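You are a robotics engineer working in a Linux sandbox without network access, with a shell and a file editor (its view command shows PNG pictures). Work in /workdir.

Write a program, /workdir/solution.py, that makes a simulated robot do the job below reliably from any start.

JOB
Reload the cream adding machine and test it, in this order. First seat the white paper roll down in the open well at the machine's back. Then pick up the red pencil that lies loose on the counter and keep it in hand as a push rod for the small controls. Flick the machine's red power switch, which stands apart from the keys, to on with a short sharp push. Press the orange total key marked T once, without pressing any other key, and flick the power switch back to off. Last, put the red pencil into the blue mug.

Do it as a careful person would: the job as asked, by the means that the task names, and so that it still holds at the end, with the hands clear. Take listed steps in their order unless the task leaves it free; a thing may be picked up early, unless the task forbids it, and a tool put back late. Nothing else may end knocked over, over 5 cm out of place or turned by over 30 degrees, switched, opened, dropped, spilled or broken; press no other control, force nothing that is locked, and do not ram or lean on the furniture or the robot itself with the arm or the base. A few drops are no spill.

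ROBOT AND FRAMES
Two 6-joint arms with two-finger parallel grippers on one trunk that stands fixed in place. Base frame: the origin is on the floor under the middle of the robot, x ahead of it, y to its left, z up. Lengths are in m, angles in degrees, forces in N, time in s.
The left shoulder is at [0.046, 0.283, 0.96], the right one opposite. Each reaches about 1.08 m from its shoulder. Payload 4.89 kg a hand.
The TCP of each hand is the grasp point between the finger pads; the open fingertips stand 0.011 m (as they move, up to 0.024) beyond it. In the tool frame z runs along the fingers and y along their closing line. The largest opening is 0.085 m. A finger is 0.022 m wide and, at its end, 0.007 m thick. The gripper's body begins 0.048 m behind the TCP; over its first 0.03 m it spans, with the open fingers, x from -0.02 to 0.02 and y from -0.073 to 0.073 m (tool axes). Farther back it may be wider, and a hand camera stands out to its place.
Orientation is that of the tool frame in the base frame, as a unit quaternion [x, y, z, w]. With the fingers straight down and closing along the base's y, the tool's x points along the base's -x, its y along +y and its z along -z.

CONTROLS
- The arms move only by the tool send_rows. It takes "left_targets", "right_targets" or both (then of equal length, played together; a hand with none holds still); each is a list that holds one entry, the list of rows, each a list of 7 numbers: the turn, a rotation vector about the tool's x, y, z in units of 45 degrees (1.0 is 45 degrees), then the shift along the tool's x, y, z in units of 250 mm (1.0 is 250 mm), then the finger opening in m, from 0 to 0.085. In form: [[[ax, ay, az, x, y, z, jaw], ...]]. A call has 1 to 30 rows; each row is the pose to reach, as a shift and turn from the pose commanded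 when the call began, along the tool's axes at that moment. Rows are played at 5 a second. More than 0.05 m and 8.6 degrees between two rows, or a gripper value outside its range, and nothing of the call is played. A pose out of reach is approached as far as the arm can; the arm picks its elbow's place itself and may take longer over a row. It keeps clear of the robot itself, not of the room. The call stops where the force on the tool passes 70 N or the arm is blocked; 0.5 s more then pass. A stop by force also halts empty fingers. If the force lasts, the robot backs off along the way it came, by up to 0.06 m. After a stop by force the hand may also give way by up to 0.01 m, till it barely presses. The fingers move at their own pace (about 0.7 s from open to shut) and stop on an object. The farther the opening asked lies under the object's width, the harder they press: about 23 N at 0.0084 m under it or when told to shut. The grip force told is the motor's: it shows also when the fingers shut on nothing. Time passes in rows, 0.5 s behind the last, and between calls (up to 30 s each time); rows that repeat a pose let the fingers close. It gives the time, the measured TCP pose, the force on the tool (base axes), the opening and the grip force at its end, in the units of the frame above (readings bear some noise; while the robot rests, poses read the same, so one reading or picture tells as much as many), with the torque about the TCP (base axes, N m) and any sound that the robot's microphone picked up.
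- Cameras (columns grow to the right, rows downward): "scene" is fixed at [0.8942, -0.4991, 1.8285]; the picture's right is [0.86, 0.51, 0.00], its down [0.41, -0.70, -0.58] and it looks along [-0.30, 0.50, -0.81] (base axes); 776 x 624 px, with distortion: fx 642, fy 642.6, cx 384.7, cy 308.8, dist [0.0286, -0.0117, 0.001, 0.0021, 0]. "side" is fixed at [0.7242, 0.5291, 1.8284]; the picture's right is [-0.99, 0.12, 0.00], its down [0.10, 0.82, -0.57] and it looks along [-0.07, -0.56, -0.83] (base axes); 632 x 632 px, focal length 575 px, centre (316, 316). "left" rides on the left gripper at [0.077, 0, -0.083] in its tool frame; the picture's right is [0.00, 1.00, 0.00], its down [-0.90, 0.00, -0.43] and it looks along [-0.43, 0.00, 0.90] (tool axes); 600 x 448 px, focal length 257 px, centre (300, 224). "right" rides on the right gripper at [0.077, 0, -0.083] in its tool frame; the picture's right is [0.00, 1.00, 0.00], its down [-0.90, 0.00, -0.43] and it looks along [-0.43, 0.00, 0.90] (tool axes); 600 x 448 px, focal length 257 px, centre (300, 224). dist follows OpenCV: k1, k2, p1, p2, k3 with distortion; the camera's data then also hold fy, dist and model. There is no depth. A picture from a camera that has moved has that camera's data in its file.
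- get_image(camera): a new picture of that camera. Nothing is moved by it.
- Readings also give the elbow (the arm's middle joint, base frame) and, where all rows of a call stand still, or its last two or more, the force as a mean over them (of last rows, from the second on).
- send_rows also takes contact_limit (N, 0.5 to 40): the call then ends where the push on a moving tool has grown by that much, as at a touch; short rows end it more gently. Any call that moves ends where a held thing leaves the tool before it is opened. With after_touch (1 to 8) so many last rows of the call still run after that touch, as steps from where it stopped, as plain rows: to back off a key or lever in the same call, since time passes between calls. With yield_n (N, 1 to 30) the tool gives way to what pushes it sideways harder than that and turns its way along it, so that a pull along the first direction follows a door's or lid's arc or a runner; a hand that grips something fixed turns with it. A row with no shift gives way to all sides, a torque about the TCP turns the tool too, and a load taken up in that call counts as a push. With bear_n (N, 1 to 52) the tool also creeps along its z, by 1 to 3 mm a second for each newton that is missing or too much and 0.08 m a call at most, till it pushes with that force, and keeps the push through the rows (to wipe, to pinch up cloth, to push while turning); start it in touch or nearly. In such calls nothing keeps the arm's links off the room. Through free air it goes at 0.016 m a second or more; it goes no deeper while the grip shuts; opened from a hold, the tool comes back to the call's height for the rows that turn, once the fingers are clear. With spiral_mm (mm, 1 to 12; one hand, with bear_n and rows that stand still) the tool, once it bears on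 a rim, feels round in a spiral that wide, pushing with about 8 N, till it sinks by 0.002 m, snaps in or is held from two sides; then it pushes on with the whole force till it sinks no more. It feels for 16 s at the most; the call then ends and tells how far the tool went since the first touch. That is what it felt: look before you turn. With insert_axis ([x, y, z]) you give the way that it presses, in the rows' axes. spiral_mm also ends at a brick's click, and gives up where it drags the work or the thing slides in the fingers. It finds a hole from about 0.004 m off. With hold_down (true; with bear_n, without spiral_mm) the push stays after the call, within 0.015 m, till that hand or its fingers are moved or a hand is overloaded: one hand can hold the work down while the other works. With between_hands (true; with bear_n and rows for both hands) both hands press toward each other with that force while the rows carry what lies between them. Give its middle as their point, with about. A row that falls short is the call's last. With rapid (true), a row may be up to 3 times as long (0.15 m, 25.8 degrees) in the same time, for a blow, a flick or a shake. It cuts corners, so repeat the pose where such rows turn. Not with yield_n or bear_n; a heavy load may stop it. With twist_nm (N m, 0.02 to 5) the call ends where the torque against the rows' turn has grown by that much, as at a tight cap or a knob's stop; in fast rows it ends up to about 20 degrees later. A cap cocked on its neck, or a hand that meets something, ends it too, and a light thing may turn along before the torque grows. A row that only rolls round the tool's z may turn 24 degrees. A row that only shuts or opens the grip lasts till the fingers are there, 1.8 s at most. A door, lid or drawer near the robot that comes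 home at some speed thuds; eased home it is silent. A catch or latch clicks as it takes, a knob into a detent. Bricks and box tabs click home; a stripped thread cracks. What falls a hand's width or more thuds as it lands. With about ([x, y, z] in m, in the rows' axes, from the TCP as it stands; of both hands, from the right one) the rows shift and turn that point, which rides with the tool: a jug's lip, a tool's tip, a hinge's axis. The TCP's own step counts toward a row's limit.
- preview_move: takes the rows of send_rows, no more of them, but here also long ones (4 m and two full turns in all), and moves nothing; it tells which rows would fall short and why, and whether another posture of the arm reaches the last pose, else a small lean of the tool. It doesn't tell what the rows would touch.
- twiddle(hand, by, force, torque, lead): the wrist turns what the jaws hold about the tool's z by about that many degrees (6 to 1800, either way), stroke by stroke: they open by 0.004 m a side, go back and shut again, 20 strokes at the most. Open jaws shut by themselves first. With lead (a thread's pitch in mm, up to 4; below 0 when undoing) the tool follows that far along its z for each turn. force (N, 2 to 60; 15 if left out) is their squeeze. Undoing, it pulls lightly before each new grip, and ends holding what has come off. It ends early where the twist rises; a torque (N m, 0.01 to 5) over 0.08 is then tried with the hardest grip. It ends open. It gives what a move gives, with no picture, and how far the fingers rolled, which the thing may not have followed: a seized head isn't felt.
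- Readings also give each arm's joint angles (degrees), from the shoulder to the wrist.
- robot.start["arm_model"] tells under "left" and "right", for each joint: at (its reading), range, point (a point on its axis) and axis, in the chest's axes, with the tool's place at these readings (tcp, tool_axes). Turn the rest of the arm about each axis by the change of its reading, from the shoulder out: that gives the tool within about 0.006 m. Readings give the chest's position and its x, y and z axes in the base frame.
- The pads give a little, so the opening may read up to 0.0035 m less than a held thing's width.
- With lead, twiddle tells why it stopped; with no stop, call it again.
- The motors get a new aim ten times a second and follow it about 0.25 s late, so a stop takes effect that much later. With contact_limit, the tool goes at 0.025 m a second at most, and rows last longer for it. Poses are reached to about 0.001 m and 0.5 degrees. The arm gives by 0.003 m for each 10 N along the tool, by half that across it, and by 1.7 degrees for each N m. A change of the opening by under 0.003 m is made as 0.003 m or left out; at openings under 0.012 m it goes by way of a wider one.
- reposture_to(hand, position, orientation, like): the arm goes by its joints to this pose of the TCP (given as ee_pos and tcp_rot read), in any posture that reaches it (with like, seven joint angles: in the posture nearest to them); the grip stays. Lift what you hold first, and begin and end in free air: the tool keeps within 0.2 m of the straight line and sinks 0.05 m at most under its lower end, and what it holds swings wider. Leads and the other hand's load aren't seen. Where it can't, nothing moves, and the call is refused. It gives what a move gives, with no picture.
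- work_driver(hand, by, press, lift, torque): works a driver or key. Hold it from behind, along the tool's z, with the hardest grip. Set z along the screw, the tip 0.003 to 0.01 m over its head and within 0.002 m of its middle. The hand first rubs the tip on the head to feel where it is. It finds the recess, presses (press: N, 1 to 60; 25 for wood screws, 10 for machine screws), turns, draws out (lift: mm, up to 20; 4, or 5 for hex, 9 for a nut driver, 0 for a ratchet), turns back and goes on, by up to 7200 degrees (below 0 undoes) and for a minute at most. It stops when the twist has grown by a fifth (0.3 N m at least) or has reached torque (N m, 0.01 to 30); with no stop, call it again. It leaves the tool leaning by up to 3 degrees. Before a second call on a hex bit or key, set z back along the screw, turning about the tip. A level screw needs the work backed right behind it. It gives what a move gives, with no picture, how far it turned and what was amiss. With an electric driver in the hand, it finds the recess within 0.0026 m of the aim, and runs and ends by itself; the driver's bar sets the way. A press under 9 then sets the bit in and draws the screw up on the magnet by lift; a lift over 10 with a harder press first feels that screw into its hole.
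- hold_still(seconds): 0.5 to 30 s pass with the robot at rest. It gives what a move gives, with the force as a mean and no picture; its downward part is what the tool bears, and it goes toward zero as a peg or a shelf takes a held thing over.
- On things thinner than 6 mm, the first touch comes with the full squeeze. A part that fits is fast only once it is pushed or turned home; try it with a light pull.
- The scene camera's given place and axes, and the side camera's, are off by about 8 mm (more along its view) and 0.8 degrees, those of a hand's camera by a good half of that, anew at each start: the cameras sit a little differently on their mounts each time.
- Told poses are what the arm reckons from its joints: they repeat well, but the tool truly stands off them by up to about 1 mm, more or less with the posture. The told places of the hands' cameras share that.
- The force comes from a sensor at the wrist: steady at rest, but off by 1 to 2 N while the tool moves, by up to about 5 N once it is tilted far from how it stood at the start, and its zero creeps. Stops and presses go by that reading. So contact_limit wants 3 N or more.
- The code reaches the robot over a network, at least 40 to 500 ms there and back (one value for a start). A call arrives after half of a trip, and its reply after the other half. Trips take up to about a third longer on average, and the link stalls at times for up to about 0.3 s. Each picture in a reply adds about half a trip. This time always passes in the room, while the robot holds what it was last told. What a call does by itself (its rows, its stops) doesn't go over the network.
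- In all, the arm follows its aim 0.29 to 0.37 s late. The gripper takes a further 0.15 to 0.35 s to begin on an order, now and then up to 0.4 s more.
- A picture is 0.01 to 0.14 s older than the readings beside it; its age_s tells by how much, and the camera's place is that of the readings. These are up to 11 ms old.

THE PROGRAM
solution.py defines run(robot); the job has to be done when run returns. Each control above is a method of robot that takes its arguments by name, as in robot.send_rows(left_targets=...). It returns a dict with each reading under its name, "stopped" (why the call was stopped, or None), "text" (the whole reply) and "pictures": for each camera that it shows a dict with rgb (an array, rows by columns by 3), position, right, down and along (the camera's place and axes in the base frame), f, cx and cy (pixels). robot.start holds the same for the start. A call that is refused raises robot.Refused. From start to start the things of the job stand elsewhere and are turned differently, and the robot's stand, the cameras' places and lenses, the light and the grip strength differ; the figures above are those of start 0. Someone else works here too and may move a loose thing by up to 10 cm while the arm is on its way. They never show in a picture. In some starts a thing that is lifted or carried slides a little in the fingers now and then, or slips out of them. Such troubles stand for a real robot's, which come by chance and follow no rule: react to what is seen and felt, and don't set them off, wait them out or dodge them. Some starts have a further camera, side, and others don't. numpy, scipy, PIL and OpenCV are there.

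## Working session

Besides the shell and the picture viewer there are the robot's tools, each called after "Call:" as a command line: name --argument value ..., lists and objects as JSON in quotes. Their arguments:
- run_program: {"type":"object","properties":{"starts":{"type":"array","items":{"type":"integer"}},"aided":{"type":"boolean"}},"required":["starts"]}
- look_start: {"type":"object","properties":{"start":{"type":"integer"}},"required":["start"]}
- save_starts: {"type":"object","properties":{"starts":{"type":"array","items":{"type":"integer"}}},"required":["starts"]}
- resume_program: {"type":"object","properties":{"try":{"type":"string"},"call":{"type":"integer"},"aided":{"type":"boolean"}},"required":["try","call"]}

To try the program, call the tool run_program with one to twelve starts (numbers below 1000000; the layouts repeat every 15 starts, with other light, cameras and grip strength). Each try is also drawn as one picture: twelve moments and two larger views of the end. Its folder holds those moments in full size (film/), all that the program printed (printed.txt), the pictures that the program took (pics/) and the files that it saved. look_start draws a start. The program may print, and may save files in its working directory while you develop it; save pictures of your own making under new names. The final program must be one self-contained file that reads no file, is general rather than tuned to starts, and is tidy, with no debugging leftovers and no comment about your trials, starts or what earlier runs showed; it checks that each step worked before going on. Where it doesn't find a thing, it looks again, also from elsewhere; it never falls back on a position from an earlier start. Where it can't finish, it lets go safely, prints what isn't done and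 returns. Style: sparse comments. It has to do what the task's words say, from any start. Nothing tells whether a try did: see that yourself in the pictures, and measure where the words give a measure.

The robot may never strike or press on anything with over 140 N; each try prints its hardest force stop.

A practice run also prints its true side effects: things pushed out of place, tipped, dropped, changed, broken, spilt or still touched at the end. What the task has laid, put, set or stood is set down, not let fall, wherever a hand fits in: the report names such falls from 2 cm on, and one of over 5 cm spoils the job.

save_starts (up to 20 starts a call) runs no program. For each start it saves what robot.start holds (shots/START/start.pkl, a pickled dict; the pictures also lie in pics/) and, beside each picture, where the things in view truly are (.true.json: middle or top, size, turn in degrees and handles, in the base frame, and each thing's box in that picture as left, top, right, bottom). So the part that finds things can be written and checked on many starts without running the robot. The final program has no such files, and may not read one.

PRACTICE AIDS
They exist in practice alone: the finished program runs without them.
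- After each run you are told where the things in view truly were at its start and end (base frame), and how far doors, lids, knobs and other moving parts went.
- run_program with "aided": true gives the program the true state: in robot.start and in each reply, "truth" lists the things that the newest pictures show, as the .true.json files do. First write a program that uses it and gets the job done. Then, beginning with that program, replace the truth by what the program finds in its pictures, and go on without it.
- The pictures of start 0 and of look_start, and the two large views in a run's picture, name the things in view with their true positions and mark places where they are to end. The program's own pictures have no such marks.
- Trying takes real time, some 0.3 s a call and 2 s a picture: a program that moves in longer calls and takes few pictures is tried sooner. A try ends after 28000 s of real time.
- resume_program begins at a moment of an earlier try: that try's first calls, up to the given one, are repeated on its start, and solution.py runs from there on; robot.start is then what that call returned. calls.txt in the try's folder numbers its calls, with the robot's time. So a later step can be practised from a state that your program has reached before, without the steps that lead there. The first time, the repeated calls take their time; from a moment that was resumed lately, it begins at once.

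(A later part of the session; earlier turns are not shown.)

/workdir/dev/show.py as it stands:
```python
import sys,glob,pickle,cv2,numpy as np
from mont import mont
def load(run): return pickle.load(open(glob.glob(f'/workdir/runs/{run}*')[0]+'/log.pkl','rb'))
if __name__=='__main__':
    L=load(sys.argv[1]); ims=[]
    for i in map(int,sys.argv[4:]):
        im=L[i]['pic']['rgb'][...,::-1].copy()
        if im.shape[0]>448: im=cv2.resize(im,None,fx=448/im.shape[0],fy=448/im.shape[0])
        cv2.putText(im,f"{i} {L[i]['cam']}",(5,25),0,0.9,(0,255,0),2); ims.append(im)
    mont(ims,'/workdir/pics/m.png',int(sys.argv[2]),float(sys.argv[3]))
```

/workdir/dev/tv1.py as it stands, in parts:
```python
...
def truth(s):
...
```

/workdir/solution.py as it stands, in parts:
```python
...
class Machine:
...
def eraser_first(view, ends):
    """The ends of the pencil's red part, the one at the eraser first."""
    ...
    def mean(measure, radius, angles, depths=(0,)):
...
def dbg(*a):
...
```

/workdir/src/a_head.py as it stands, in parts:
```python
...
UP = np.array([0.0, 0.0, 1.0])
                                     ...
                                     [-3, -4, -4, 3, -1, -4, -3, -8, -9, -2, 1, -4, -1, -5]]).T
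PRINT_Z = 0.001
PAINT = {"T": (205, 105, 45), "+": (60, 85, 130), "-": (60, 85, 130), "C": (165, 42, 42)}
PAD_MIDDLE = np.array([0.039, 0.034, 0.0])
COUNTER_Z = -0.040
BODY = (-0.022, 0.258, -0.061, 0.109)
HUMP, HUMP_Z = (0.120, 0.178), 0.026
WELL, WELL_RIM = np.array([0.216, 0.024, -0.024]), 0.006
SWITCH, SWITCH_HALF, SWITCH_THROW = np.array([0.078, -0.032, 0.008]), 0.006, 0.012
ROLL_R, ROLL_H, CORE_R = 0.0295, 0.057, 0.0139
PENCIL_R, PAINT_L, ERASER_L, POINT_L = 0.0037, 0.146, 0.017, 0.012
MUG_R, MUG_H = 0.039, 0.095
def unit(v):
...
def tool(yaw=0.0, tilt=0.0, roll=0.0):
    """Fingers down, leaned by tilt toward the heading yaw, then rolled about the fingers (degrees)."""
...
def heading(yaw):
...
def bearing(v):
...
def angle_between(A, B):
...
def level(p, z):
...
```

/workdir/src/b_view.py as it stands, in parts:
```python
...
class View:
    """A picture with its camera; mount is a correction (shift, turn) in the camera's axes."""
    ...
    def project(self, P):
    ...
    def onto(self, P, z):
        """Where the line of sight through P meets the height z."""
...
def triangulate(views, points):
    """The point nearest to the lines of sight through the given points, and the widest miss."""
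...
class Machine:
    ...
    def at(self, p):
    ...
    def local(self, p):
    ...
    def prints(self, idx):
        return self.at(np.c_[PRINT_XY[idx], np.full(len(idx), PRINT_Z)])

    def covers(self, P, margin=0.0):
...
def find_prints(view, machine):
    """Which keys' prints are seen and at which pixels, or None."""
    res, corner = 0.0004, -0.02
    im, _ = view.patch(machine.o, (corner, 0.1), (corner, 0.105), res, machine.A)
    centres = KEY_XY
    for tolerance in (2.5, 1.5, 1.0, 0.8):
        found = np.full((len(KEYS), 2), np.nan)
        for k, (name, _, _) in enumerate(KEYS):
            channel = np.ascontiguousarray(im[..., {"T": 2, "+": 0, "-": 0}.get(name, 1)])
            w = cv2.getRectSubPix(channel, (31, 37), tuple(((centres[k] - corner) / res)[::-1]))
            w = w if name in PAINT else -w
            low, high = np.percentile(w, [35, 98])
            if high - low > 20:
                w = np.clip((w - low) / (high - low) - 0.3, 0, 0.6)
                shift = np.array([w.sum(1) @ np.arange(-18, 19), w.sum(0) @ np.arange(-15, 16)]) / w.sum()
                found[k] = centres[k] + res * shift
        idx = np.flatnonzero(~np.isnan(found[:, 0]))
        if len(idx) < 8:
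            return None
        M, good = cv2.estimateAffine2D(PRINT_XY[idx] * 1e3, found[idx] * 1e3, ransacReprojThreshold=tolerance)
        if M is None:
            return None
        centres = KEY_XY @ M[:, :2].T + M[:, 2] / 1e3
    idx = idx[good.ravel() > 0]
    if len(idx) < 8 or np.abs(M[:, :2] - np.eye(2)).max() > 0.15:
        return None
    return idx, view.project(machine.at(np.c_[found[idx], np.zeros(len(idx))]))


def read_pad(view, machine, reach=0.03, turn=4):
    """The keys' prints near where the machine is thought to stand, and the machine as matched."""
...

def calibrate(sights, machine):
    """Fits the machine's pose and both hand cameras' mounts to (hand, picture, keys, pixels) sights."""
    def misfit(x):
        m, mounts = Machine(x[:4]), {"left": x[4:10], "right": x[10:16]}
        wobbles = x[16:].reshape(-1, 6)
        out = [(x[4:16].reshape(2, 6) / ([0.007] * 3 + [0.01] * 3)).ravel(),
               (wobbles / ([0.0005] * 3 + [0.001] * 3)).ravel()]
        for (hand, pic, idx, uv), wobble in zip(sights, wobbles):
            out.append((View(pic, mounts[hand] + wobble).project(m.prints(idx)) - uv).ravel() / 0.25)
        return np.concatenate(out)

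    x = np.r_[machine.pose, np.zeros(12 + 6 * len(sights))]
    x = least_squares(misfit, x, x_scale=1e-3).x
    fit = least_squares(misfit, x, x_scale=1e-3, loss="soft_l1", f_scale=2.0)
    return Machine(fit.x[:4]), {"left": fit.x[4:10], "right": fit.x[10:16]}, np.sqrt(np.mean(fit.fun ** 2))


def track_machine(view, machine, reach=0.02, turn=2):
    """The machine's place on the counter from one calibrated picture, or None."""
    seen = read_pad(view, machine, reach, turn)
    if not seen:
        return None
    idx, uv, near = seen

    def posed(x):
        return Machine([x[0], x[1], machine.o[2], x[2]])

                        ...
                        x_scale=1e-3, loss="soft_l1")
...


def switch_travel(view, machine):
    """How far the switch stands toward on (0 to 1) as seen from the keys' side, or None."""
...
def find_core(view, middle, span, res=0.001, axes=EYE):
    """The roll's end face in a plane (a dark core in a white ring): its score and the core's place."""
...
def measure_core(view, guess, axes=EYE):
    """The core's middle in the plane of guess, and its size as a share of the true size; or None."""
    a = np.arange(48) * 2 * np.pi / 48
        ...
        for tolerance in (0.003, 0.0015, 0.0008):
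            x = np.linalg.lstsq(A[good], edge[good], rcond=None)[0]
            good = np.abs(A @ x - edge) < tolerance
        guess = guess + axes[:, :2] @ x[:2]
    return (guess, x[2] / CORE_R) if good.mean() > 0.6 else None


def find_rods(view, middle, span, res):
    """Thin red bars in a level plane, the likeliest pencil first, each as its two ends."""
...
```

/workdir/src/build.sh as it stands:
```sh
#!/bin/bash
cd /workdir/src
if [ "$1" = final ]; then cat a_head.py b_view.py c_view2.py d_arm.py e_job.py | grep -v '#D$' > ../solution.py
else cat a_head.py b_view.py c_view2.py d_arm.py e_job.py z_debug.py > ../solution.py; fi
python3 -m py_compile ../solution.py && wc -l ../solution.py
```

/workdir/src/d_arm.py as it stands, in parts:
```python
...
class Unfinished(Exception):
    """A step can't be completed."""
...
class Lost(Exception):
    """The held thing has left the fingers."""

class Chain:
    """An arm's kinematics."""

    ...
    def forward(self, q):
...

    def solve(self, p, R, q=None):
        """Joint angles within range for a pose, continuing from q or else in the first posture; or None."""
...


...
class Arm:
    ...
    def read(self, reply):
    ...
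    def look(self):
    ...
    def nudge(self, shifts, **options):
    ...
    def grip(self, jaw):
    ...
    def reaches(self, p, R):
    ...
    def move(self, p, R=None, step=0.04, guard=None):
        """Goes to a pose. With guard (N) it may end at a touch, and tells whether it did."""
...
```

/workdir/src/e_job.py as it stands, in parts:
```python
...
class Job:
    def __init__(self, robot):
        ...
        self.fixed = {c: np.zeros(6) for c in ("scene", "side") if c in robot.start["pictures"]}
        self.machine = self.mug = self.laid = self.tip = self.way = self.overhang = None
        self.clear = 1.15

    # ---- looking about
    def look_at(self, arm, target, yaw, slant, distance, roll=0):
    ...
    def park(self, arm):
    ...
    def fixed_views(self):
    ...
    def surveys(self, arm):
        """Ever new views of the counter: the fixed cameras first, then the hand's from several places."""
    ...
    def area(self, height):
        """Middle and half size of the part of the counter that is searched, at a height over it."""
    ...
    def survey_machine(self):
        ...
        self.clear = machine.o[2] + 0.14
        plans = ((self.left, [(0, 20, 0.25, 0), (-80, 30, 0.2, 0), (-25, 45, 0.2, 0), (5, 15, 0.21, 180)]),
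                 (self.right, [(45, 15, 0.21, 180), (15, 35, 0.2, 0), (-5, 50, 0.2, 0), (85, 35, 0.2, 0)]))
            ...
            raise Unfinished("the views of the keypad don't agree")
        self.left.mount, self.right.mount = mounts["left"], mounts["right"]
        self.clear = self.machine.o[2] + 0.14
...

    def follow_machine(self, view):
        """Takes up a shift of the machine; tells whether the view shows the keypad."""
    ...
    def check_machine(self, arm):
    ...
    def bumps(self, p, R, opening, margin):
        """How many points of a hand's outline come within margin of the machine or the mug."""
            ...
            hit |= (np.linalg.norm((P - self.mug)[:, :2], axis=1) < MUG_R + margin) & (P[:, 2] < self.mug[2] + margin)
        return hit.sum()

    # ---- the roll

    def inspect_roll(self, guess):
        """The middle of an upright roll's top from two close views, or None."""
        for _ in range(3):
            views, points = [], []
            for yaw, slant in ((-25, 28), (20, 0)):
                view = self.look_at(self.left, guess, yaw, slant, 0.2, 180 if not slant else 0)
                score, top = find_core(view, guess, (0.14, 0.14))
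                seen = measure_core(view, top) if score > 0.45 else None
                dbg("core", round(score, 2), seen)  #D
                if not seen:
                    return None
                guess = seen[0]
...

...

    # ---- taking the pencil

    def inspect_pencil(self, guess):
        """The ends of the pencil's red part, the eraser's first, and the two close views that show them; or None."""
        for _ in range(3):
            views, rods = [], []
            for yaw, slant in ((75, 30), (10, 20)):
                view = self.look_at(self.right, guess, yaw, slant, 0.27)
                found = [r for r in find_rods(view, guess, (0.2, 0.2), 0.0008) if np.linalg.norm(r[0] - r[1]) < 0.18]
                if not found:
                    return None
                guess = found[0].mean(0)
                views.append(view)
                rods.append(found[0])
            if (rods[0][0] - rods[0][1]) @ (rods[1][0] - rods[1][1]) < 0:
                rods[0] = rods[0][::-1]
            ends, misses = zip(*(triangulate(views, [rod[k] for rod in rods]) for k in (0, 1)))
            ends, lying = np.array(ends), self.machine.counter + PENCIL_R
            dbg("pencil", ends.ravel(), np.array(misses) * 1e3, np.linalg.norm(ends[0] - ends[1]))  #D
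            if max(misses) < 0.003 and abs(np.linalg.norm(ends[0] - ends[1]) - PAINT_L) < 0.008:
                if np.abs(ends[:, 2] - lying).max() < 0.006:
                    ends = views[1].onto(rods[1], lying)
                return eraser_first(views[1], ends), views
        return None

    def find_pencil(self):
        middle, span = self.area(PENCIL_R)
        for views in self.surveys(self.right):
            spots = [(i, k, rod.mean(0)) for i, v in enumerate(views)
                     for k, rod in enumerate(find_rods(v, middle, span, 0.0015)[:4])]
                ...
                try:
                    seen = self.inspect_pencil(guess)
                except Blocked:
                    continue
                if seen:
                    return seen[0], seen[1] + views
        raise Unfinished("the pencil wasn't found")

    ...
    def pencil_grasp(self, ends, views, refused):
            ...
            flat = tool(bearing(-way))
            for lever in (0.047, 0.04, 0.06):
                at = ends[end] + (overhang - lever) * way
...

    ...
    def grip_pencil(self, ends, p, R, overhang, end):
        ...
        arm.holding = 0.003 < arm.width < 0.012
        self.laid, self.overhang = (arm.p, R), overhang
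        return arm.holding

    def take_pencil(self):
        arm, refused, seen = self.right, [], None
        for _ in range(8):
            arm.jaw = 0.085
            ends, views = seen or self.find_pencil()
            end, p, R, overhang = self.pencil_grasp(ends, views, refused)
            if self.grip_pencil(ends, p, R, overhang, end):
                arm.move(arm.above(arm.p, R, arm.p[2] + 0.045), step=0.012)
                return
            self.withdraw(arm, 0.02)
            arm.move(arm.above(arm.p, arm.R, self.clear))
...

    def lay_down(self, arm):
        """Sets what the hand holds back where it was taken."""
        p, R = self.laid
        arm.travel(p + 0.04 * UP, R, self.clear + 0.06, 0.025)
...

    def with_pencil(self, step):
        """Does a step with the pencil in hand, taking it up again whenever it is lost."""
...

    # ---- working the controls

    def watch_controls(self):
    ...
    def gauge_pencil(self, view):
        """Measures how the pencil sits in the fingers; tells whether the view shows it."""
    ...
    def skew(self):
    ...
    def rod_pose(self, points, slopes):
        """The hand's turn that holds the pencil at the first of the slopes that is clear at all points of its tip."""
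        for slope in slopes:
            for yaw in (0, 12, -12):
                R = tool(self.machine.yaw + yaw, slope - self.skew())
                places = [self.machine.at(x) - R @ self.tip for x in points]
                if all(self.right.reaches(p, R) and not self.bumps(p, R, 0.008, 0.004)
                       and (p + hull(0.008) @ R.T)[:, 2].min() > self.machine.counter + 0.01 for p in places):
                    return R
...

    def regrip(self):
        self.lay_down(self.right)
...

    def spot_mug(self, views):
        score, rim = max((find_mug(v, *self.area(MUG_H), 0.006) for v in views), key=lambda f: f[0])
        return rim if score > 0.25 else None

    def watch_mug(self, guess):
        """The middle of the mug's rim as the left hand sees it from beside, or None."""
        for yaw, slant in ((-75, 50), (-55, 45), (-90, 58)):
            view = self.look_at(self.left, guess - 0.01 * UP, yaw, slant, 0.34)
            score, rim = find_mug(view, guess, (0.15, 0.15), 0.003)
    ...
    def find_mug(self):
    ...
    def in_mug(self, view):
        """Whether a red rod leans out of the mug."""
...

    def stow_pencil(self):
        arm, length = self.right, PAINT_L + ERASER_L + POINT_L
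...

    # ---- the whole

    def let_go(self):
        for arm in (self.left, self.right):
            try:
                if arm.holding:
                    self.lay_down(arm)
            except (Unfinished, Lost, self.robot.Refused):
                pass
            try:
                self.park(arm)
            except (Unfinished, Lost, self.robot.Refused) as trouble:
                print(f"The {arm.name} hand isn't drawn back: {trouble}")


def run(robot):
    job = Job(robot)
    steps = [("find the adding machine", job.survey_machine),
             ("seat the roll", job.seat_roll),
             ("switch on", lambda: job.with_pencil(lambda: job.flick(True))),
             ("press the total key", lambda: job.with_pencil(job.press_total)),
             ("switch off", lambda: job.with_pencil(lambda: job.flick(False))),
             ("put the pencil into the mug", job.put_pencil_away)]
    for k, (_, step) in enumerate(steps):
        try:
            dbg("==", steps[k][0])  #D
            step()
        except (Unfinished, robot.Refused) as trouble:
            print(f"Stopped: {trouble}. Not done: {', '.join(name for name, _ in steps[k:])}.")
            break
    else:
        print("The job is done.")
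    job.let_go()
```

View /workdir/pics/m.png

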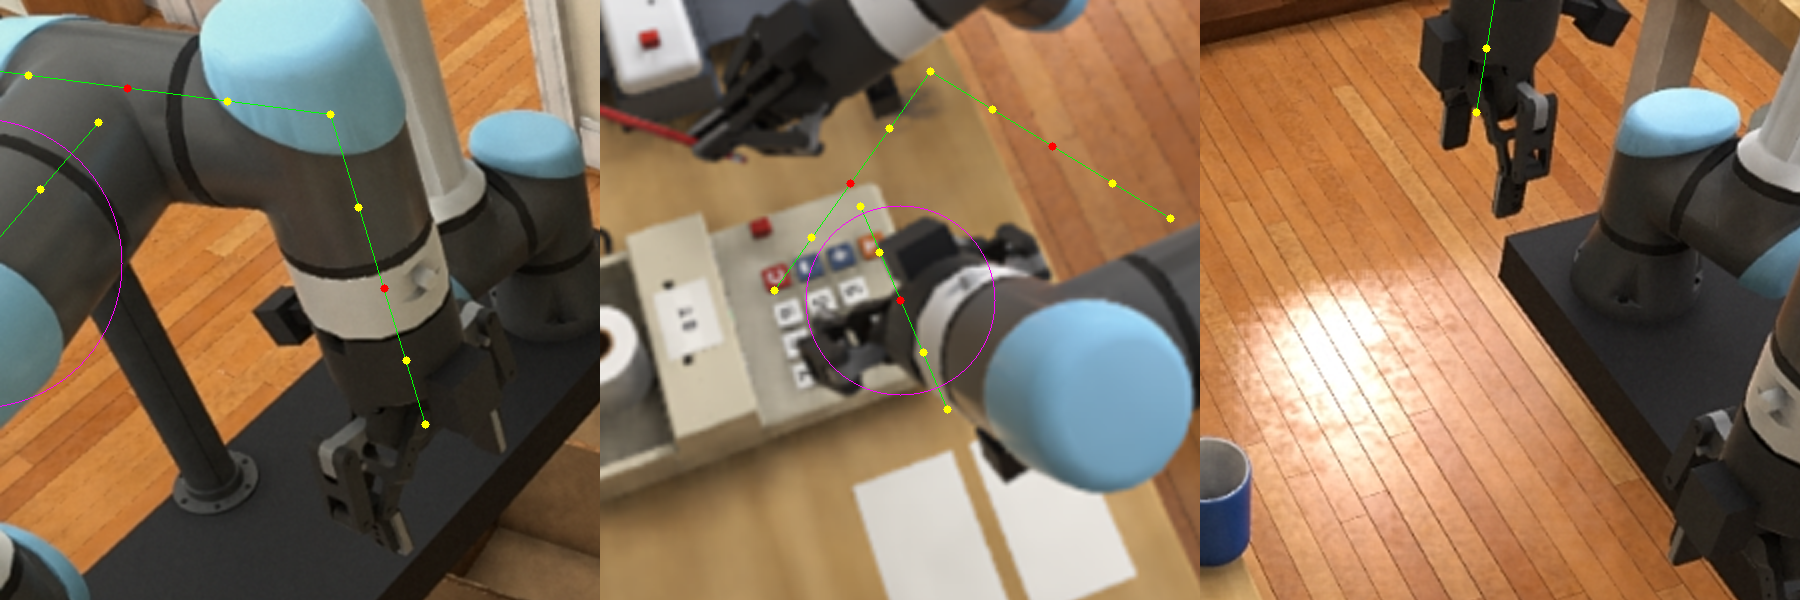

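```bash
cd /workdir/src; python3 - <<'E'
import re
s=open('a_head.py').read()
s=s.replace("PRINT_Z = 0.001\n","")
open('a_head.py','w').write(s)

s=open('b_view.py').read()
s=s.replace("np.full(len(idx), PRINT_Z)","np.zeros(len(idx))")
a=s.index("def calibrate"); b=s.index("def track_machine")
s=s[:a]+'''def calibrate(sights, machine):
    """Fits the machine's pose and the hand cameras' mounts to (hand, picture, keys, pixels) sights.

    Returns the machine, the mounts and each sight's misfit in standard deviations.
    """
    def misfits(x):
        m, mounts = Machine(x[:4]), {"left": x[4:10], "right": x[10:16]}
        return [np.r_[(View(pic, mounts[hand] + wobble).project(m.prints(idx)) - uv).ravel() / 0.25,
                      wobble / ([0.0005] * 3 + [0.001] * 3)]
                for (hand, pic, idx, uv), wobble in zip(sights, x[16:].reshape(-1, 6))]

    def misfit(x):
        return np.concatenate(misfits(x) + [x[4:16] / (([0.007] * 3 + [0.01] * 3) * 2)])

    x = np.r_[machine.pose, np.zeros(12 + 6 * len(sights))]
    x = least_squares(misfit, x, x_scale=1e-3, max_nfev=30).x
    x = least_squares(misfit, x, x_scale=1e-3, loss="soft_l1", f_scale=2.0, max_nfev=60).x
    return Machine(x[:4]), {"left": x[4:10], "right": x[10:16]}, [np.sqrt(np.mean(m ** 2)) for m in misfits(x)]


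'''+s[b:]
s=s.replace('''    """The core's middle in the plane of guess, and its size as a share of the true size; or None."""''','''    """The core's middle in the plane of guess, its radius there and how far it is from round; or None."""''')
s=s.replace("""            x = np.linalg.lstsq(A[good], edge[good], rcond=None)[0]
            good = np.abs(A @ x - edge) < tolerance
        guess = guess + axes[:, :2] @ x[:2]
    return (guess, x[2] / CORE_R) if good.mean() > 0.6 else None
""","""            x = np.linalg.lstsq(A[good], edge[good], rcond=None)[0]
            good = np.abs(A @ x - edge) < tolerance
        guess = guess + axes[:, :2] @ x[:2]
    if good.mean() < 0.6 or not 0.7 < x[2] / CORE_R < 1.4:
        return None
    return guess, x[2], np.minimum(np.abs(A @ x - edge), 0.001).mean()
""")
open('b_view.py','w').write(s)

s=open('d_arm.py').read()
s=s.replace('''    def solve(self, p, R, q=None):''','''    def wrist(self, q):
        """Centres of balls of WRIST_R that enclose the end of the forearm and the wrist's housings."""
        _, _, points, axes = self.forward(q)
        return np.array([points[3] + t * axes[3] for t in (-0.09, -0.045, 0, 0.045)]
                        + [points[4] + t * axes[4] for t in (-0.03, 0.03)]
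                        + [points[3] + t * (points[2] - points[3]) for t in (0.15, 0.3)])

    def solve(self, p, R, q=None):''')
s=s.replace('''class Chain:
''','''WRIST_R = 0.058


class Chain:
''')
open('d_arm.py','w').write(s)

s=open('e_job.py').read()
# ---- state
s=s.replace("""        self.machine = self.mug = self.laid = self.tip = self.way = self.overhang = None
        self.clear = 1.15
""","""        self.machine = self.mug = None
        self.clear = 1.15
        self.core_r = CORE_R
        self.taken_at = {}
        self.tip = self.way = self.overhang = None
        self.pressed = False
""")
# ---- calibration
a=s.index("        plans = ("); b=s.index("        self.left.mount, self.right.mount")
s=s[:a]+'''        plans = {self.left: [(0, 20, 0.25, 0), (-80, 30, 0.2, 0), (-25, 42, 0.2, 0), (5, 15, 0.21, 180)],
                 self.right: [(45, 15, 0.21, 180), (10, 35, 0.2, 0), (45, 40, 0.2, 0), (85, 35, 0.2, 0)]}

        def enough(arm):
            return sum(sight[0] == arm.name for sight in sights) >= 3

        for turn in (0, 12, 24):
            for arm, poses in plans.items():
                for yaw, slant, distance, roll in () if enough(arm) else poses:
                    view = self.look_at(arm, machine.at(PAD_MIDDLE), yaw + turn, slant, distance + turn / 600, roll)
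                    seen = read_pad(view, machine, 0.05, 6) or read_pad(view, machine, 0.12, 30)
                    dbg("pad", arm.name, seen and len(seen[0]))  #D
                    if seen and len(seen[0]) > 10:
                        sights.append((arm.name, view.pic, *seen[:2]))
                        machine = seen[2]
                self.park(arm)
            while len(sights) > 3:
                fitted, mounts, misfits = calibrate(sights, machine)
                dbg("cal", fitted.pose, mounts["left"] * 1e3, mounts["right"] * 1e3, np.round(misfits, 1))  #D
                if max(misfits) < 2.0:
                    break
                del sights[np.argmax(misfits)]
            if enough(self.left) and enough(self.right):
                break
        else:
            raise Unfinished("the views of the keypad don't agree")
        self.machine = fitted
'''+s[b:]
s=s.replace('''        return hit.sum()

''','''        return hit.sum()

    def wrist_clear(self, arm, p, R):
        """Whether the arm reaches a pose with its wrist clear of the counter and the mug."""
        q = arm.chain.solve(p, R)
        if q is None:
            return False
        P = arm.chain.wrist(q)
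        gap = P[:, 2] - self.machine.counter - MUG_H
        if self.mug is not None:
            beside = np.linalg.norm((P - self.mug)[:, :2], axis=1) - MUG_R - 0.02
            gap = np.hypot(np.maximum(gap, 0), np.maximum(beside, 0))
        return gap.min() > WRIST_R + 0.02 and P[:, 2].min() > self.machine.counter + WRIST_R + 0.02

''')
# ---- roll
a=s.index("    def inspect_roll"); b=s.index("    # ---- taking the pencil")
s=s[:a]+'''    def inspect_upright(self, guess):
        """The middle and axis of a standing roll, from two close views of its top; or None."""
        for _ in range(3):
            views, points = [], []
            for yaw, slant, roll in ((-25, 28, 0), (20, 0, 180)):
                view = self.look_at(self.left, guess, yaw, slant, 0.2, roll)
                score, top = find_core(view, guess, (0.14, 0.14))
                seen = measure_core(view, top) if score > 0.45 else None
                dbg("core", round(score, 2), seen)  #D
                if not seen:
                    return None
                guess = seen[0]
                views.append(view)
                points.append(guess)
            top, miss = triangulate(views, points)
            radius = seen[1] * np.linalg.norm(top - view.c) / np.linalg.norm(guess - view.c)
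            dbg("roll top", top, miss, radius)  #D
            if miss < 0.002 and abs(radius / CORE_R - 1) < 0.07 and top[2] > self.machine.counter + 0.8 * ROLL_H:
                self.core_r = radius
                return top - ROLL_H / 2 * UP, UP
        return None

    def inspect_lying(self, guess):
        """The middle and axis of a roll on its side, from a close view of one end; or None."""
        guess = level(guess, self.machine.counter + ROLL_R)
        for yaw in (-80, -35, 10, 50, -120):
            try:
                view = self.look_at(self.left, guess, yaw, 48, 0.25)
            except Blocked:
                continue
            score, end = find_core(view, guess, (0.16, 0.16))
            ways = [heading(bearing(view.c - end) + turn) for turn in range(-60, 61, 3)] if score > 0.35 else []
            fits = [(measure_core(view, end, np.c_[np.cross(UP, out), UP, out]), out) for out in ways]
            fits = [(seen, out) for seen, out in fits if seen and seen[2] < 0.0004]
            dbg("lying", round(score, 2), end, len(fits))  #D
            if fits:
                (end, radius, _), out = min(fits, key=lambda f: f[0][2])
                end = view.c + (end - view.c) * self.core_r / radius
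                rest = (self.machine.at(WELL)[2] if self.machine.covers(end) else self.machine.counter) + ROLL_R
                dbg("lying end", end, bearing(out), rest)  #D
                if end[2] < rest + 0.012:
                    return view.onto(end, rest) - ROLL_H / 2 * out, out
                if self.machine.covers(end):
                    return end - ROLL_H / 2 * out, out
        return None

    def inspect_roll(self, guess):
        try:
            return self.inspect_upright(guess) or self.inspect_lying(guess)
        except Blocked:
            return None

    def find_roll(self):
        for views in self.surveys(self.left):
            for score, guess in sorted((find_core(v, *self.area(ROLL_H), 0.0015) for v in views), key=lambda f: -f[0]):
                roll = self.inspect_roll(guess) if score > 0.4 else None
                if roll:
                    return roll
        raise Unfinished("the paper roll wasn't found")

    def seated(self, middle):
        off = self.machine.local(middle) - WELL - ROLL_R * UP
        return abs(off[0]) < 0.012 and abs(off[1]) < 0.05 and abs(off[2]) < 0.006

    def roll_grasp(self, middle, axis, skip):
        """A pose that grips a standing roll round its top, or a lying one by its ends."""
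        arm, found = self.left, []
        if axis is UP:
            turns = [tool(yaw, 38, 180) for yaw in (20, 35, 10, 50, 65, 80, 0, -10)]
        else:
            turns = [tool(bearing(axis) + side, tilt, roll)
                     for tilt in (0, 15, 30, 42) for side in (-90, 90) for roll in (180, 0)]
        for R in turns:
            p = middle + (0.0105 * UP - 0.008 * R[:, 2] if axis is UP else -0.016 * R[:, 2])
            joints = [arm.chain.solve(x, R) for x in (p, p - 0.07 * R[:, 2], p + 0.06 * UP)]
            if (all(q is not None and (axis is not UP or q[-1] < 0) for q in joints)
                    and not self.bumps(p, R, 0.08, 0.003)):
                found.append((p, R))
        if not found:
            raise Unfinished("there is no room to grip the roll")
        return found[skip % len(found)]

    def take_roll(self, middle, axis, skip):
        """Grips the roll; returns its middle in tool axes, or None where it has to be looked for anew."""
        arm = self.left
        p, R = self.roll_grasp(middle, axis, skip)
        arm.jaw = 0.08
        arm.travel(p - 0.07 * R[:, 2], R, self.clear)
        for back in (0.035, 0.0):
            if axis is UP:
                seen = measure_core(arm.look(), middle + ROLL_H / 2 * UP)
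                shift = seen[0] - ROLL_H / 2 * UP - middle if seen else UP
                dbg("approach", shift * 1e3)  #D
                if np.linalg.norm(shift) > 0.004:
                    return None
                middle, p = middle + shift, p + shift
            if arm.move(p - back * R[:, 2], R, 0.005, guard=4):
                return None
        arm.grip(ROLL_H - 0.007)
        arm.holding = abs(arm.width - ROLL_H) < 0.006
        self.taken_at[arm] = arm.p, R
        return arm.R.T @ (middle - arm.p) * (1, 0, 1) if arm.holding else None

    def roll_in_hand(self, held):
        """Where the standing roll's middle is in tool axes, after any slide."""
        arm = self.left
        view, guess = arm.look(), arm.p + arm.R @ held + ROLL_H / 2 * UP
        seen = measure_core(view, guess) or measure_core(view, find_core(view, guess, (0.05, 0.05))[1])
        if not seen:
            return held
        top = view.c + (seen[0] - view.c) * self.core_r / seen[1]
        dbg("in hand", (top - guess) * 1e3, seen[2] * 1e3)  #D
        return arm.R.T @ (top - ROLL_H / 2 * UP - arm.p)

    def lower_roll(self, held, upright):
        """Carries the held roll to the machine's side, over the rim and down to the well's floor."""
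        arm = self.left

        def bottom():
            return self.machine.local(arm.p + arm.R @ held - ROLL_R * UP)

        def pose(local, yaw):
            R = tool(self.machine.yaw + yaw, 38, 180)
            return self.machine.at(local) + ROLL_R * UP - R @ held, R

        def yaw_for(points, yaws):
            for yaw in yaws:
                if all(arm.reaches(*pose(x, yaw)) for x in points):
                    return yaw
            raise Unfinished("the well is out of reach")

        start, beside = bottom(), np.array([WELL[0] + 0.004, BODY[3] + ROLL_R + 0.03, COUNTER_Z + 0.02])
        if not upright or self.machine.covers(self.machine.at(np.linspace(start, beside, 20)), ROLL_R + 0.012).any():
            beside[2] = HUMP_Z + 0.02
        outer = yaw_for([beside, level(beside, 0.05)], (12, 18, 24, 30))
        inner = yaw_for([WELL - 0.01 * UP, level(WELL, 0.05)], (12, 18, 24) if upright else (0, 2, 4, 6, 8))
        arm.move(arm.p + max(beside[2] - start[2], 0.015) * UP, step=0.01)
        arm.move(*pose(beside, outer), 0.025)
        self.follow_machine(self.right.look())
        self.park(self.right)
        held = self.roll_in_hand(held) if upright else held
        height = max(beside[2], WELL_RIM + 0.012)
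        arm.move(*pose(level(beside, height), outer), 0.015)
        if arm.move(*pose((beside[0], WELL[1], height), inner), 0.008, guard=6):
            arm.move(arm.p + 0.03 * UP, step=0.01)
            arm.move(*pose((beside[0], WELL[1], height + 0.03), inner), 0.01)
        held = self.roll_in_hand(held) if upright else held
        above = min(bottom()[2], HUMP_Z)
        for shift in (0, 0.004, -0.004, 0.008, -0.008, 0.013, -0.013):
            target = WELL + (shift, 0, 0)
            arm.move(*pose(level(target, above), inner), 0.005)
            if not arm.move(*pose(target - 0.006 * UP, inner), 0.002, guard=5):
                arm.move(arm.p - 0.012 * UP, step=0.002, guard=5)
            dbg("down", shift, bottom() * 1e3, arm.force)  #D
            if bottom()[2] < WELL[2] + 0.012:
                return
            above = max(bottom()[2], WELL_RIM) + 0.005
            arm.nudge([0.004 * UP])
        raise Unfinished("the roll doesn't go down into the well")

    def withdraw(self, arm, opening):
        arm.grip(opening)
        back = arm.p - 0.05 * arm.R[:, 2]
        arm.move(arm.above(back, arm.R, back[2] + 0.02), step=0.02)

    def seat_roll(self):
        roll, misses = None, 0
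        for _ in range(8):
            middle, axis = roll or self.find_roll()
            if self.seated(middle):
                self.park(self.left)
                return
            if self.machine.local(middle)[1] > BODY[3] + 0.06:
                self.check_machine(self.right)
            guess, held = middle + ROLL_H / 2 * UP, None
            try:
                held = self.take_roll(middle, axis, misses)
                if held is not None:
                    self.lower_roll(held, axis is UP)
                    guess = self.machine.at(WELL + ROLL_H * UP)
            except Lost:
                print("The roll slipped out of the fingers; looking for it again.")
                guess = level(self.left.p, guess[2])
            self.withdraw(self.left, 0.085)
            self.park(self.right)
            if self.machine.covers(guess, 0.08):
                self.check_machine(self.left)
            roll = self.inspect_roll(guess)
            misses += held is None and roll is not None and np.linalg.norm(roll[0] - middle) < 0.005
        raise Unfinished("the roll isn't seated")

'''+s[b:]
# ---- pencil views
a=s.index("    def inspect_pencil"); b=s.index("    def find_pencil")
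s=s[:a]+'''    def inspect_pencil(self, guess):
        """The ends of the pencil's red part, the eraser's first, and two close views that agree on them; or None."""
        lying, sights, blind = self.machine.counter + PENCIL_R, [], 0
        for yaw, slant in ((75, 30), (10, 20), (45, 42), (100, 20), (-25, 35), (60, 12)):
            try:
                view = self.look_at(self.right, guess, yaw, slant, 0.27)
            except Blocked:
                continue
            rods = find_rods(view, guess, (0.2, 0.2), 0.0008)[:2]
            blind += not rods
            if blind > 1 and not sights:
                return None
            for rod, (other, before) in product(rods, sights[::-1]):
                before = before if (before[0] - before[1]) @ (rod[0] - rod[1]) > 0 else before[::-1]
                ends, misses = zip(*(triangulate((other, view), (before[k], rod[k])) for k in (0, 1)))
                ends = np.array(ends)
                dbg("pencil", ends.ravel(), np.array(misses) * 1e3, np.linalg.norm(ends[0] - ends[1]))  #D
                if (max(misses) < 0.003 and abs(np.linalg.norm(ends[0] - ends[1]) - PAINT_L) < 0.008
                        and ends[:, 2].min() > lying - 0.008 and abs(ends[0, 2] - ends[1, 2]) < 0.08):
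                    if np.abs(ends[:, 2] - lying).max() < 0.006:
                        ends = view.onto(rod, lying)
                    return eraser_first(view, ends), [other, view]
            sights += [(view, rod) for rod in rods]
            guess = rods[0].mean(0) if rods else guess
        return None

'''+s[b:]
s=s.replace("""                try:
                    seen = self.inspect_pencil(guess)
                except Blocked:
                    continue
                if seen:
""","""                seen = self.inspect_pencil(guess)
                if seen:
""")
s=s.replace("for lever in (0.047, 0.04, 0.06):","for lever in (0.047, 0.04, 0.058, 0.07):")
s=s.replace("""        self.laid, self.overhang = (arm.p, R), overhang
        return arm.holding
""","""        if on_counter or arm not in self.taken_at:
            self.taken_at[arm] = arm.p, R
        self.tip, self.way, self.overhang = R.T @ (seen - p), R.T @ unit(seen - at), overhang
        self.tip += overhang * self.way
        return arm.holding
""")
s=s.replace("""        arm, refused, seen = self.right, [], None
        for _ in range(8):
""","""        arm, refused, seen = self.right, [], None
        self.park(self.left)
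        self.park(arm)
        self.mug = self.spot_mug(self.fixed_views())
        if self.mug is None:
            self.mug = self.find_mug()
            self.park(self.left)
        for _ in range(8):
""")
s=s.replace("p, R = self.laid","p, R = self.taken_at[arm]")
a=s.index("    def with_pencil"); b=s.index("    # ---- working the controls")
s=s[:a]+s[b:]
s=s.replace("""                if all(self.right.reaches(p, R) and not self.bumps(p, R, 0.008, 0.004)
""","""                if all(self.wrist_clear(self.right, p, R) and not self.bumps(p, R, 0.008, 0.004)
""").replace("for yaw in (0, 12, -12):","for yaw in (0, -12, 12):")
a=s.index("    def regrip"); b=s.index("    def spot_mug")
s=s[:a]+'''    def hover(self, point, R):
        """Brings the pencil's tip over a point (machine axes), with the wrist kept high on the way."""
        arm = self.right
        target = self.machine.at(point)
        if np.linalg.norm(arm.p + arm.R @ self.tip - target) > 0.15 or angle_between(arm.R, R) > 35:
            arm.travel(target - R @ self.tip, R, self.clear - 0.04, 0.025)
            return
        tip = arm.p + arm.R @ self.tip
        tip[2] = max(tip[2], target[2])
        if R[2, 2] < arm.R[2, 2] - 0.03:
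            arm.move(tip - R @ self.tip, R, 0.02)
        elif R[2, 2] > arm.R[2, 2] + 0.03:
            arm.move(target - arm.R @ self.tip, step=0.02)
        arm.move(target - R @ self.tip, R, 0.02)

    def poise(self, start, end, slopes):
        """Brings the pencil's tip to start (machine axes), turned so that it can go on to end."""
        arm, height = self.right, 0.04
        if not arm.holding:
            self.take_pencil()
            self.hover(level(start, 0.05), tool(self.machine.yaw, 42))
        self.watch_controls()
        for _ in range(8):
            view = self.left.look()
            self.follow_machine(view)
            if not self.gauge_pencil(view):
                height += 0.012
                self.hover(level(start, height), tool(self.machine.yaw, 42))
                continue
            R = self.rod_pose([start, end], slopes)
            if R is None or not 0.028 < np.linalg.norm(self.tip - (0, 0, 0.02)) < 0.08:
                self.lay_down(arm)
                raise Lost()
            off = self.machine.local(arm.p + arm.R @ self.tip) - start
            if np.linalg.norm(off) < 0.0016 and angle_between(arm.R, R) < 3:
                return
            if np.linalg.norm(off[:2]) > 0.01 or angle_between(arm.R, R) > 6:
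                self.hover(level(start, 0.035), R)
            arm.move(self.machine.at(start) - R @ self.tip, R, 0.01)
        raise Unfinished("the pencil's tip can't be made out")

    def switch_is(self, on):
        self.watch_controls()
        travel = switch_travel(self.left.look(), self.machine)
        for yaw, slant in ((-95, 45), (-65, 35)):
            if travel is None:
                view = self.look_at(self.left, self.machine.at(SWITCH), self.machine.yaw + yaw, slant, 0.32)
                travel = switch_travel(view, self.machine)
        dbg("switch", travel)  #D
        if travel is None:
            raise Unfinished("the switch isn't in sight")
        return abs(travel - on) < 0.25

    def flick(self, on):
        arm, sign = self.right, -1 if on else 1
        if self.switch_is(on):
            return
        for attempt in range(4):
            stop = SWITCH[1] - SWITCH_THROW * on - sign * (SWITCH_HALF + PENCIL_R)
            end = np.array([SWITCH[0] - 0.004, stop + sign * 0.0012 * attempt, -0.0018])
            stroke = np.array([0, sign * 0.045, -0.015])
            self.poise(end - stroke, end, (48, 44, 52, 40, 56))
            back = stroke + (0, -sign * 0.007, 0.002)
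            arm.nudge([self.machine.A @ s for s in (stroke, stroke, back, back + 0.035 * UP)], rapid=True)
            if self.switch_is(on):
                return
        raise Unfinished("the switch doesn't move")

    def press_total(self):
        """Presses in short steps, only ever downward, till the key has clicked and is down."""
        if self.pressed:
            return
        arm, key = self.right, np.array([-0.002, 0, 0])
        self.poise(key + 0.008 * UP, key - 0.004 * UP, (62, 57, 52, 47, 42))
        clicks, beyond = arm.clicks, 0
        try:
            arm.nudge([-0.004 * UP] * 3)
            rest = arm.force[2]
            for _ in range(14):
                beyond += arm.clicks > clicks
                arm.nudge([-0.001 * UP] * 2)
                dbg("key", arm.clicks - clicks, round(arm.force[2] - rest, 1), round(self.machine.local(arm.p + arm.R @ self.tip)[2] * 1e3, 1))  #D
                if beyond > 1 or arm.force[2] - rest > (5 if arm.clicks > clicks else 10):
                    break
            arm.nudge([0.015 * UP, 0.035 * UP])
        finally:
            self.pressed = arm.clicks > clicks
        if not self.pressed:
            raise Unfinished("the total key didn't click")

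    # ---- the mug

'''+s[b:]
s=s.replace("""        score, rim = max((find_mug(v, *self.area(MUG_H), 0.006) for v in views), key=lambda f: f[0])
        return rim if score > 0.25 else None
""","""        found = [find_mug(view, *self.area(MUG_H), 0.006) for view in views]
        score, rim = max(found, key=lambda f: f[0], default=(0, None))
        dbg("spot mug", round(score, 2), rim)  #D
        return rim if score > 0.25 else None
""")
s=s.replace("yaw, slant, 0.34)","yaw, slant, 0.37)")
a=s.index("    def stow_pencil"); b=s.index("    # ---- the whole")
s=s[:a]+'''    def mug_poses(self):
        """The hand's turn and its places with the pencil's long end over the mug and on its floor."""
        arm, low = self.right, self.tip - (PAINT_L + ERASER_L + POINT_L) * self.way
        for yaw in (35, 20, 50, 5, 65, -15, -35):
            R = tool(yaw, 66 + self.skew(), 180)
            over = self.mug + 0.025 * UP - R @ low
            inside = self.mug - 0.017 * heading(yaw) - (MUG_H - 0.009) * UP - R @ low
            if all(arm.reaches(p, R) for p in (over, over + 0.03 * UP, inside - 0.015 * UP, inside - 0.07 * R[:, 2])):
                return R, over, inside
        raise Unfinished("the mug is out of reach")

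    def stow_pencil(self):
        """Turns the pencil's long end down, stands it on the mug's floor and lets go."""
        arm = self.right
        if not arm.holding:
            self.take_pencil()
        if arm.R[2, 0] < 0.5:
            turning = self.machine.at((-0.01, -0.14, 0.13))
            arm.travel(turning, tool(20, 10), turning[2], 0.025)
            arm.move(turning, tool(bearing(self.mug_poses()[0][:, 2]), 10, 180))
        for attempt in range(7):
            R, over, inside = self.mug_poses()
            if attempt and np.linalg.norm(arm.p - over) < 0.004 and angle_between(arm.R, R) < 4:
                break
            if attempt and self.mug[1] > arm.p[1] + 0.04:
                self.watch_mug(self.mug)
            arm.travel(over, R, over[2] + (0.03 if np.linalg.norm(arm.p - over) > 0.03 else 0), 0.025)
            rim = self.watch_mug(self.mug)
            self.gauge_pencil(self.left.look())
            self.mug = self.find_mug() if rim is None else rim
        else:
            raise Unfinished("the pencil can't be brought over the mug")
        touched = arm.move(inside + 0.012 * UP, R, 0.005, guard=3) or arm.move(inside - 0.015 * UP, R, 0.0015, guard=3)
        dbg("stow", touched, (arm.p - inside) * 1e3)  #D
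        if arm.p[2] > inside[2] + 0.02:
            arm.move(over, R, 0.01)
            raise Unfinished("the pencil doesn't go down into the mug")
        arm.grip(0.03)
        arm.move(arm.p - 0.07 * R[:, 2], step=0.02)

    def pencil_in_mug(self):
        self.park(self.right)
        rim = self.watch_mug(self.mug)
        self.mug = self.mug if rim is None else rim
        return self.in_mug(self.left.look()) or self.in_mug(self.look_at(self.left, self.mug, -45, 40, 0.3))

    def put_pencil_away(self):
        if self.right.holding or not self.pencil_in_mug():
            self.stow_pencil()
            if not self.pencil_in_mug():
                raise Unfinished("the pencil isn't in the mug")

'''+s[b:]
a=s.index("    # ---- the whole")
s=s[:a]+'''    # ---- the whole

    def recover(self):
        """Back to a state from which any step can begin anew."""
        if self.left.holding:
            self.lay_down(self.left)
        self.right.move(self.right.above(self.right.p, self.right.R, max(self.clear, self.right.p[2])), step=0.02)
        self.park(self.left)
        if not self.right.holding:
            self.right.jaw = 0.085
            self.park(self.right)

    def attempt(self, step):
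        troubles = 0
        for _ in range(6):
            try:
                return step()
            except Lost:
                print("The pencil is out of the hand; looking for it again.")
            except Unfinished as trouble:
                troubles += 1
                if troubles > 2:
                    raise
                print(f"Trying again: {trouble}.")
            try:
                self.recover()
            except Lost:
                self.recover()
        raise Unfinished("the pencil doesn't stay in the fingers")

    def let_go(self):
        for arm in (self.left, self.right):
            for action in (self.lay_down, self.park) if arm.holding else (self.park,):
                try:
                    action(arm)
                except (Unfinished, Lost, self.robot.Refused) as trouble:
                    print(f"The {arm.name} hand isn't put away: {trouble}")


def run(robot):
    job = Job(robot)
    steps = [("find the adding machine", job.survey_machine),
             ("seat the roll", job.seat_roll),
             ("switch on", lambda: job.flick(True)),
             ("press the total key", job.press_total),
             ("switch off", lambda: job.flick(False)),
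             ("put the pencil into the mug", job.put_pencil_away)]
    for k, (_, step) in enumerate(steps):
        try:
            dbg("==", steps[k][0])  #D
            job.attempt(step)
        except (Unfinished, robot.Refused) as trouble:
            print(f"Stopped: {trouble}. Not done: {', '.join(name for name, _ in steps[k:])}.")
            break
    else:
        print("The job is done.")
    job.let_go()
'''
open('e_job.py','w').write(s)
E
./build.sh; cd ../dev; cat > tw.py <<'E'
from show import *
exec(open('../solution.py').read())
from tv1 import truth
for s in (12,4,1,10,5,0):
    class Rb: pass
    rb=Rb(); rb.start=pickle.load(open(f'../shots/{s}/start.pkl','rb')); T=truth(s)
    J=Job(rb); J.machine=Machine([*T['adding machine total key']['handles'][0],0])
    m=np.array(T['mug']['centre']); m[:2]-=0.019*heading(T['mug']['yaw'])[:2]; m[2]=0.975; J.mug=m
    out=[]
    for sk in (0,-8):
        J.tip=np.array([0.047,0,0.0205]); J.way=np.array([np.cos(np.radians(sk)),0,np.sin(np.radians(sk))])
        for pts,sl in (([(0.074,0.011,0.013),(0.074,-0.034,-0.002)],(48,44,52,40,56)),([(0,0,0.008),(0,0,-0.004)],(62,57,52,47,42)),([(0.074,-0.087,0.013),(0.074,-0.042,-0.002)],(48,44,52,40,56))):
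            R=J.rod_pose([np.array(p) for p in pts],sl); out.append(R is not None and (round(bearing(R[:,2])),round(np.degrees(np.arccos(-R[2,2])))))
    R,over,inside=J.mug_poses(); q=J.right.chain.solve(over,R)
    print(s,out,'mug',round(bearing(R[:,2])),np.degrees(q).round(), np.degrees(J.right.chain.solve(J.machine.at((-0.01,-0.14,0.13)),tool(bearing(R[:,2]),10,180))).round())
print(J.right.chain.forward(q)[3][3], J.right.chain.forward(q)[2][4]-J.right.chain.forward(q)[2][3])
E
python3 tw.py
```

```text
1380 ../solution.py
12 [(0, 48), (-12, 62), (0, 48), (0, 48), (-12, 65), (0, 48)] mug 35 [  3.  11. 109. 174.  63. 161.] [ 17.  40.  53. 102.  87. 162.]
4 [(0, 48), (0, 47), (0, 48), (0, 48), (-12, 50), (0, 48)] mug 35 [  9.  16. 103. 174.  68. 165.] [ 17.  39.  53. 102.  87. 162.]
1 [(0, 48), (0, 62), (0, 48), (-12, 56), (-12, 65), (-12, 52)] mug 35 [  3.  15. 105. 173.  63. 162.] [ 21.  44.  45.  99.  88. 166.]
10 [(0, 48), (-12, 62), (0, 48), (-12, 52), (-12, 65), (0, 48)] mug 35 [  8.  15. 104. 174.  67. 165.] [ 21.  44.  45.  99.  88. 166.]
5 [(0, 48), (-12, 62), (0, 48), (-12, 52), (-12, 65), (0, 48)] mug 35 [  3.   5. 116. 175.  63. 162.] [ 18.  32.  64. 106.  87. 164.]
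0 [(0, 48), (0, 62), (0, 48), (0, 56), (-12, 65), (0, 56)] mug 35 [-17.   5. 115. 165.  48. 146.] [ 18.  32.  64. 106.  87. 164.]
[-0.287 -0.958  0.   ] [ 0.036  0.122 -0.   ]
```

```bash
cd /workdir && ls && cat build.sh && wc -l src/* solution.py && cat src/a_head.py src/d_arm.py
```

```text
__pycache__
dbg.sh
dev
pics
runs
shots
solution.py
src
start0
summ.pycat: build.sh: No such file or directory
```

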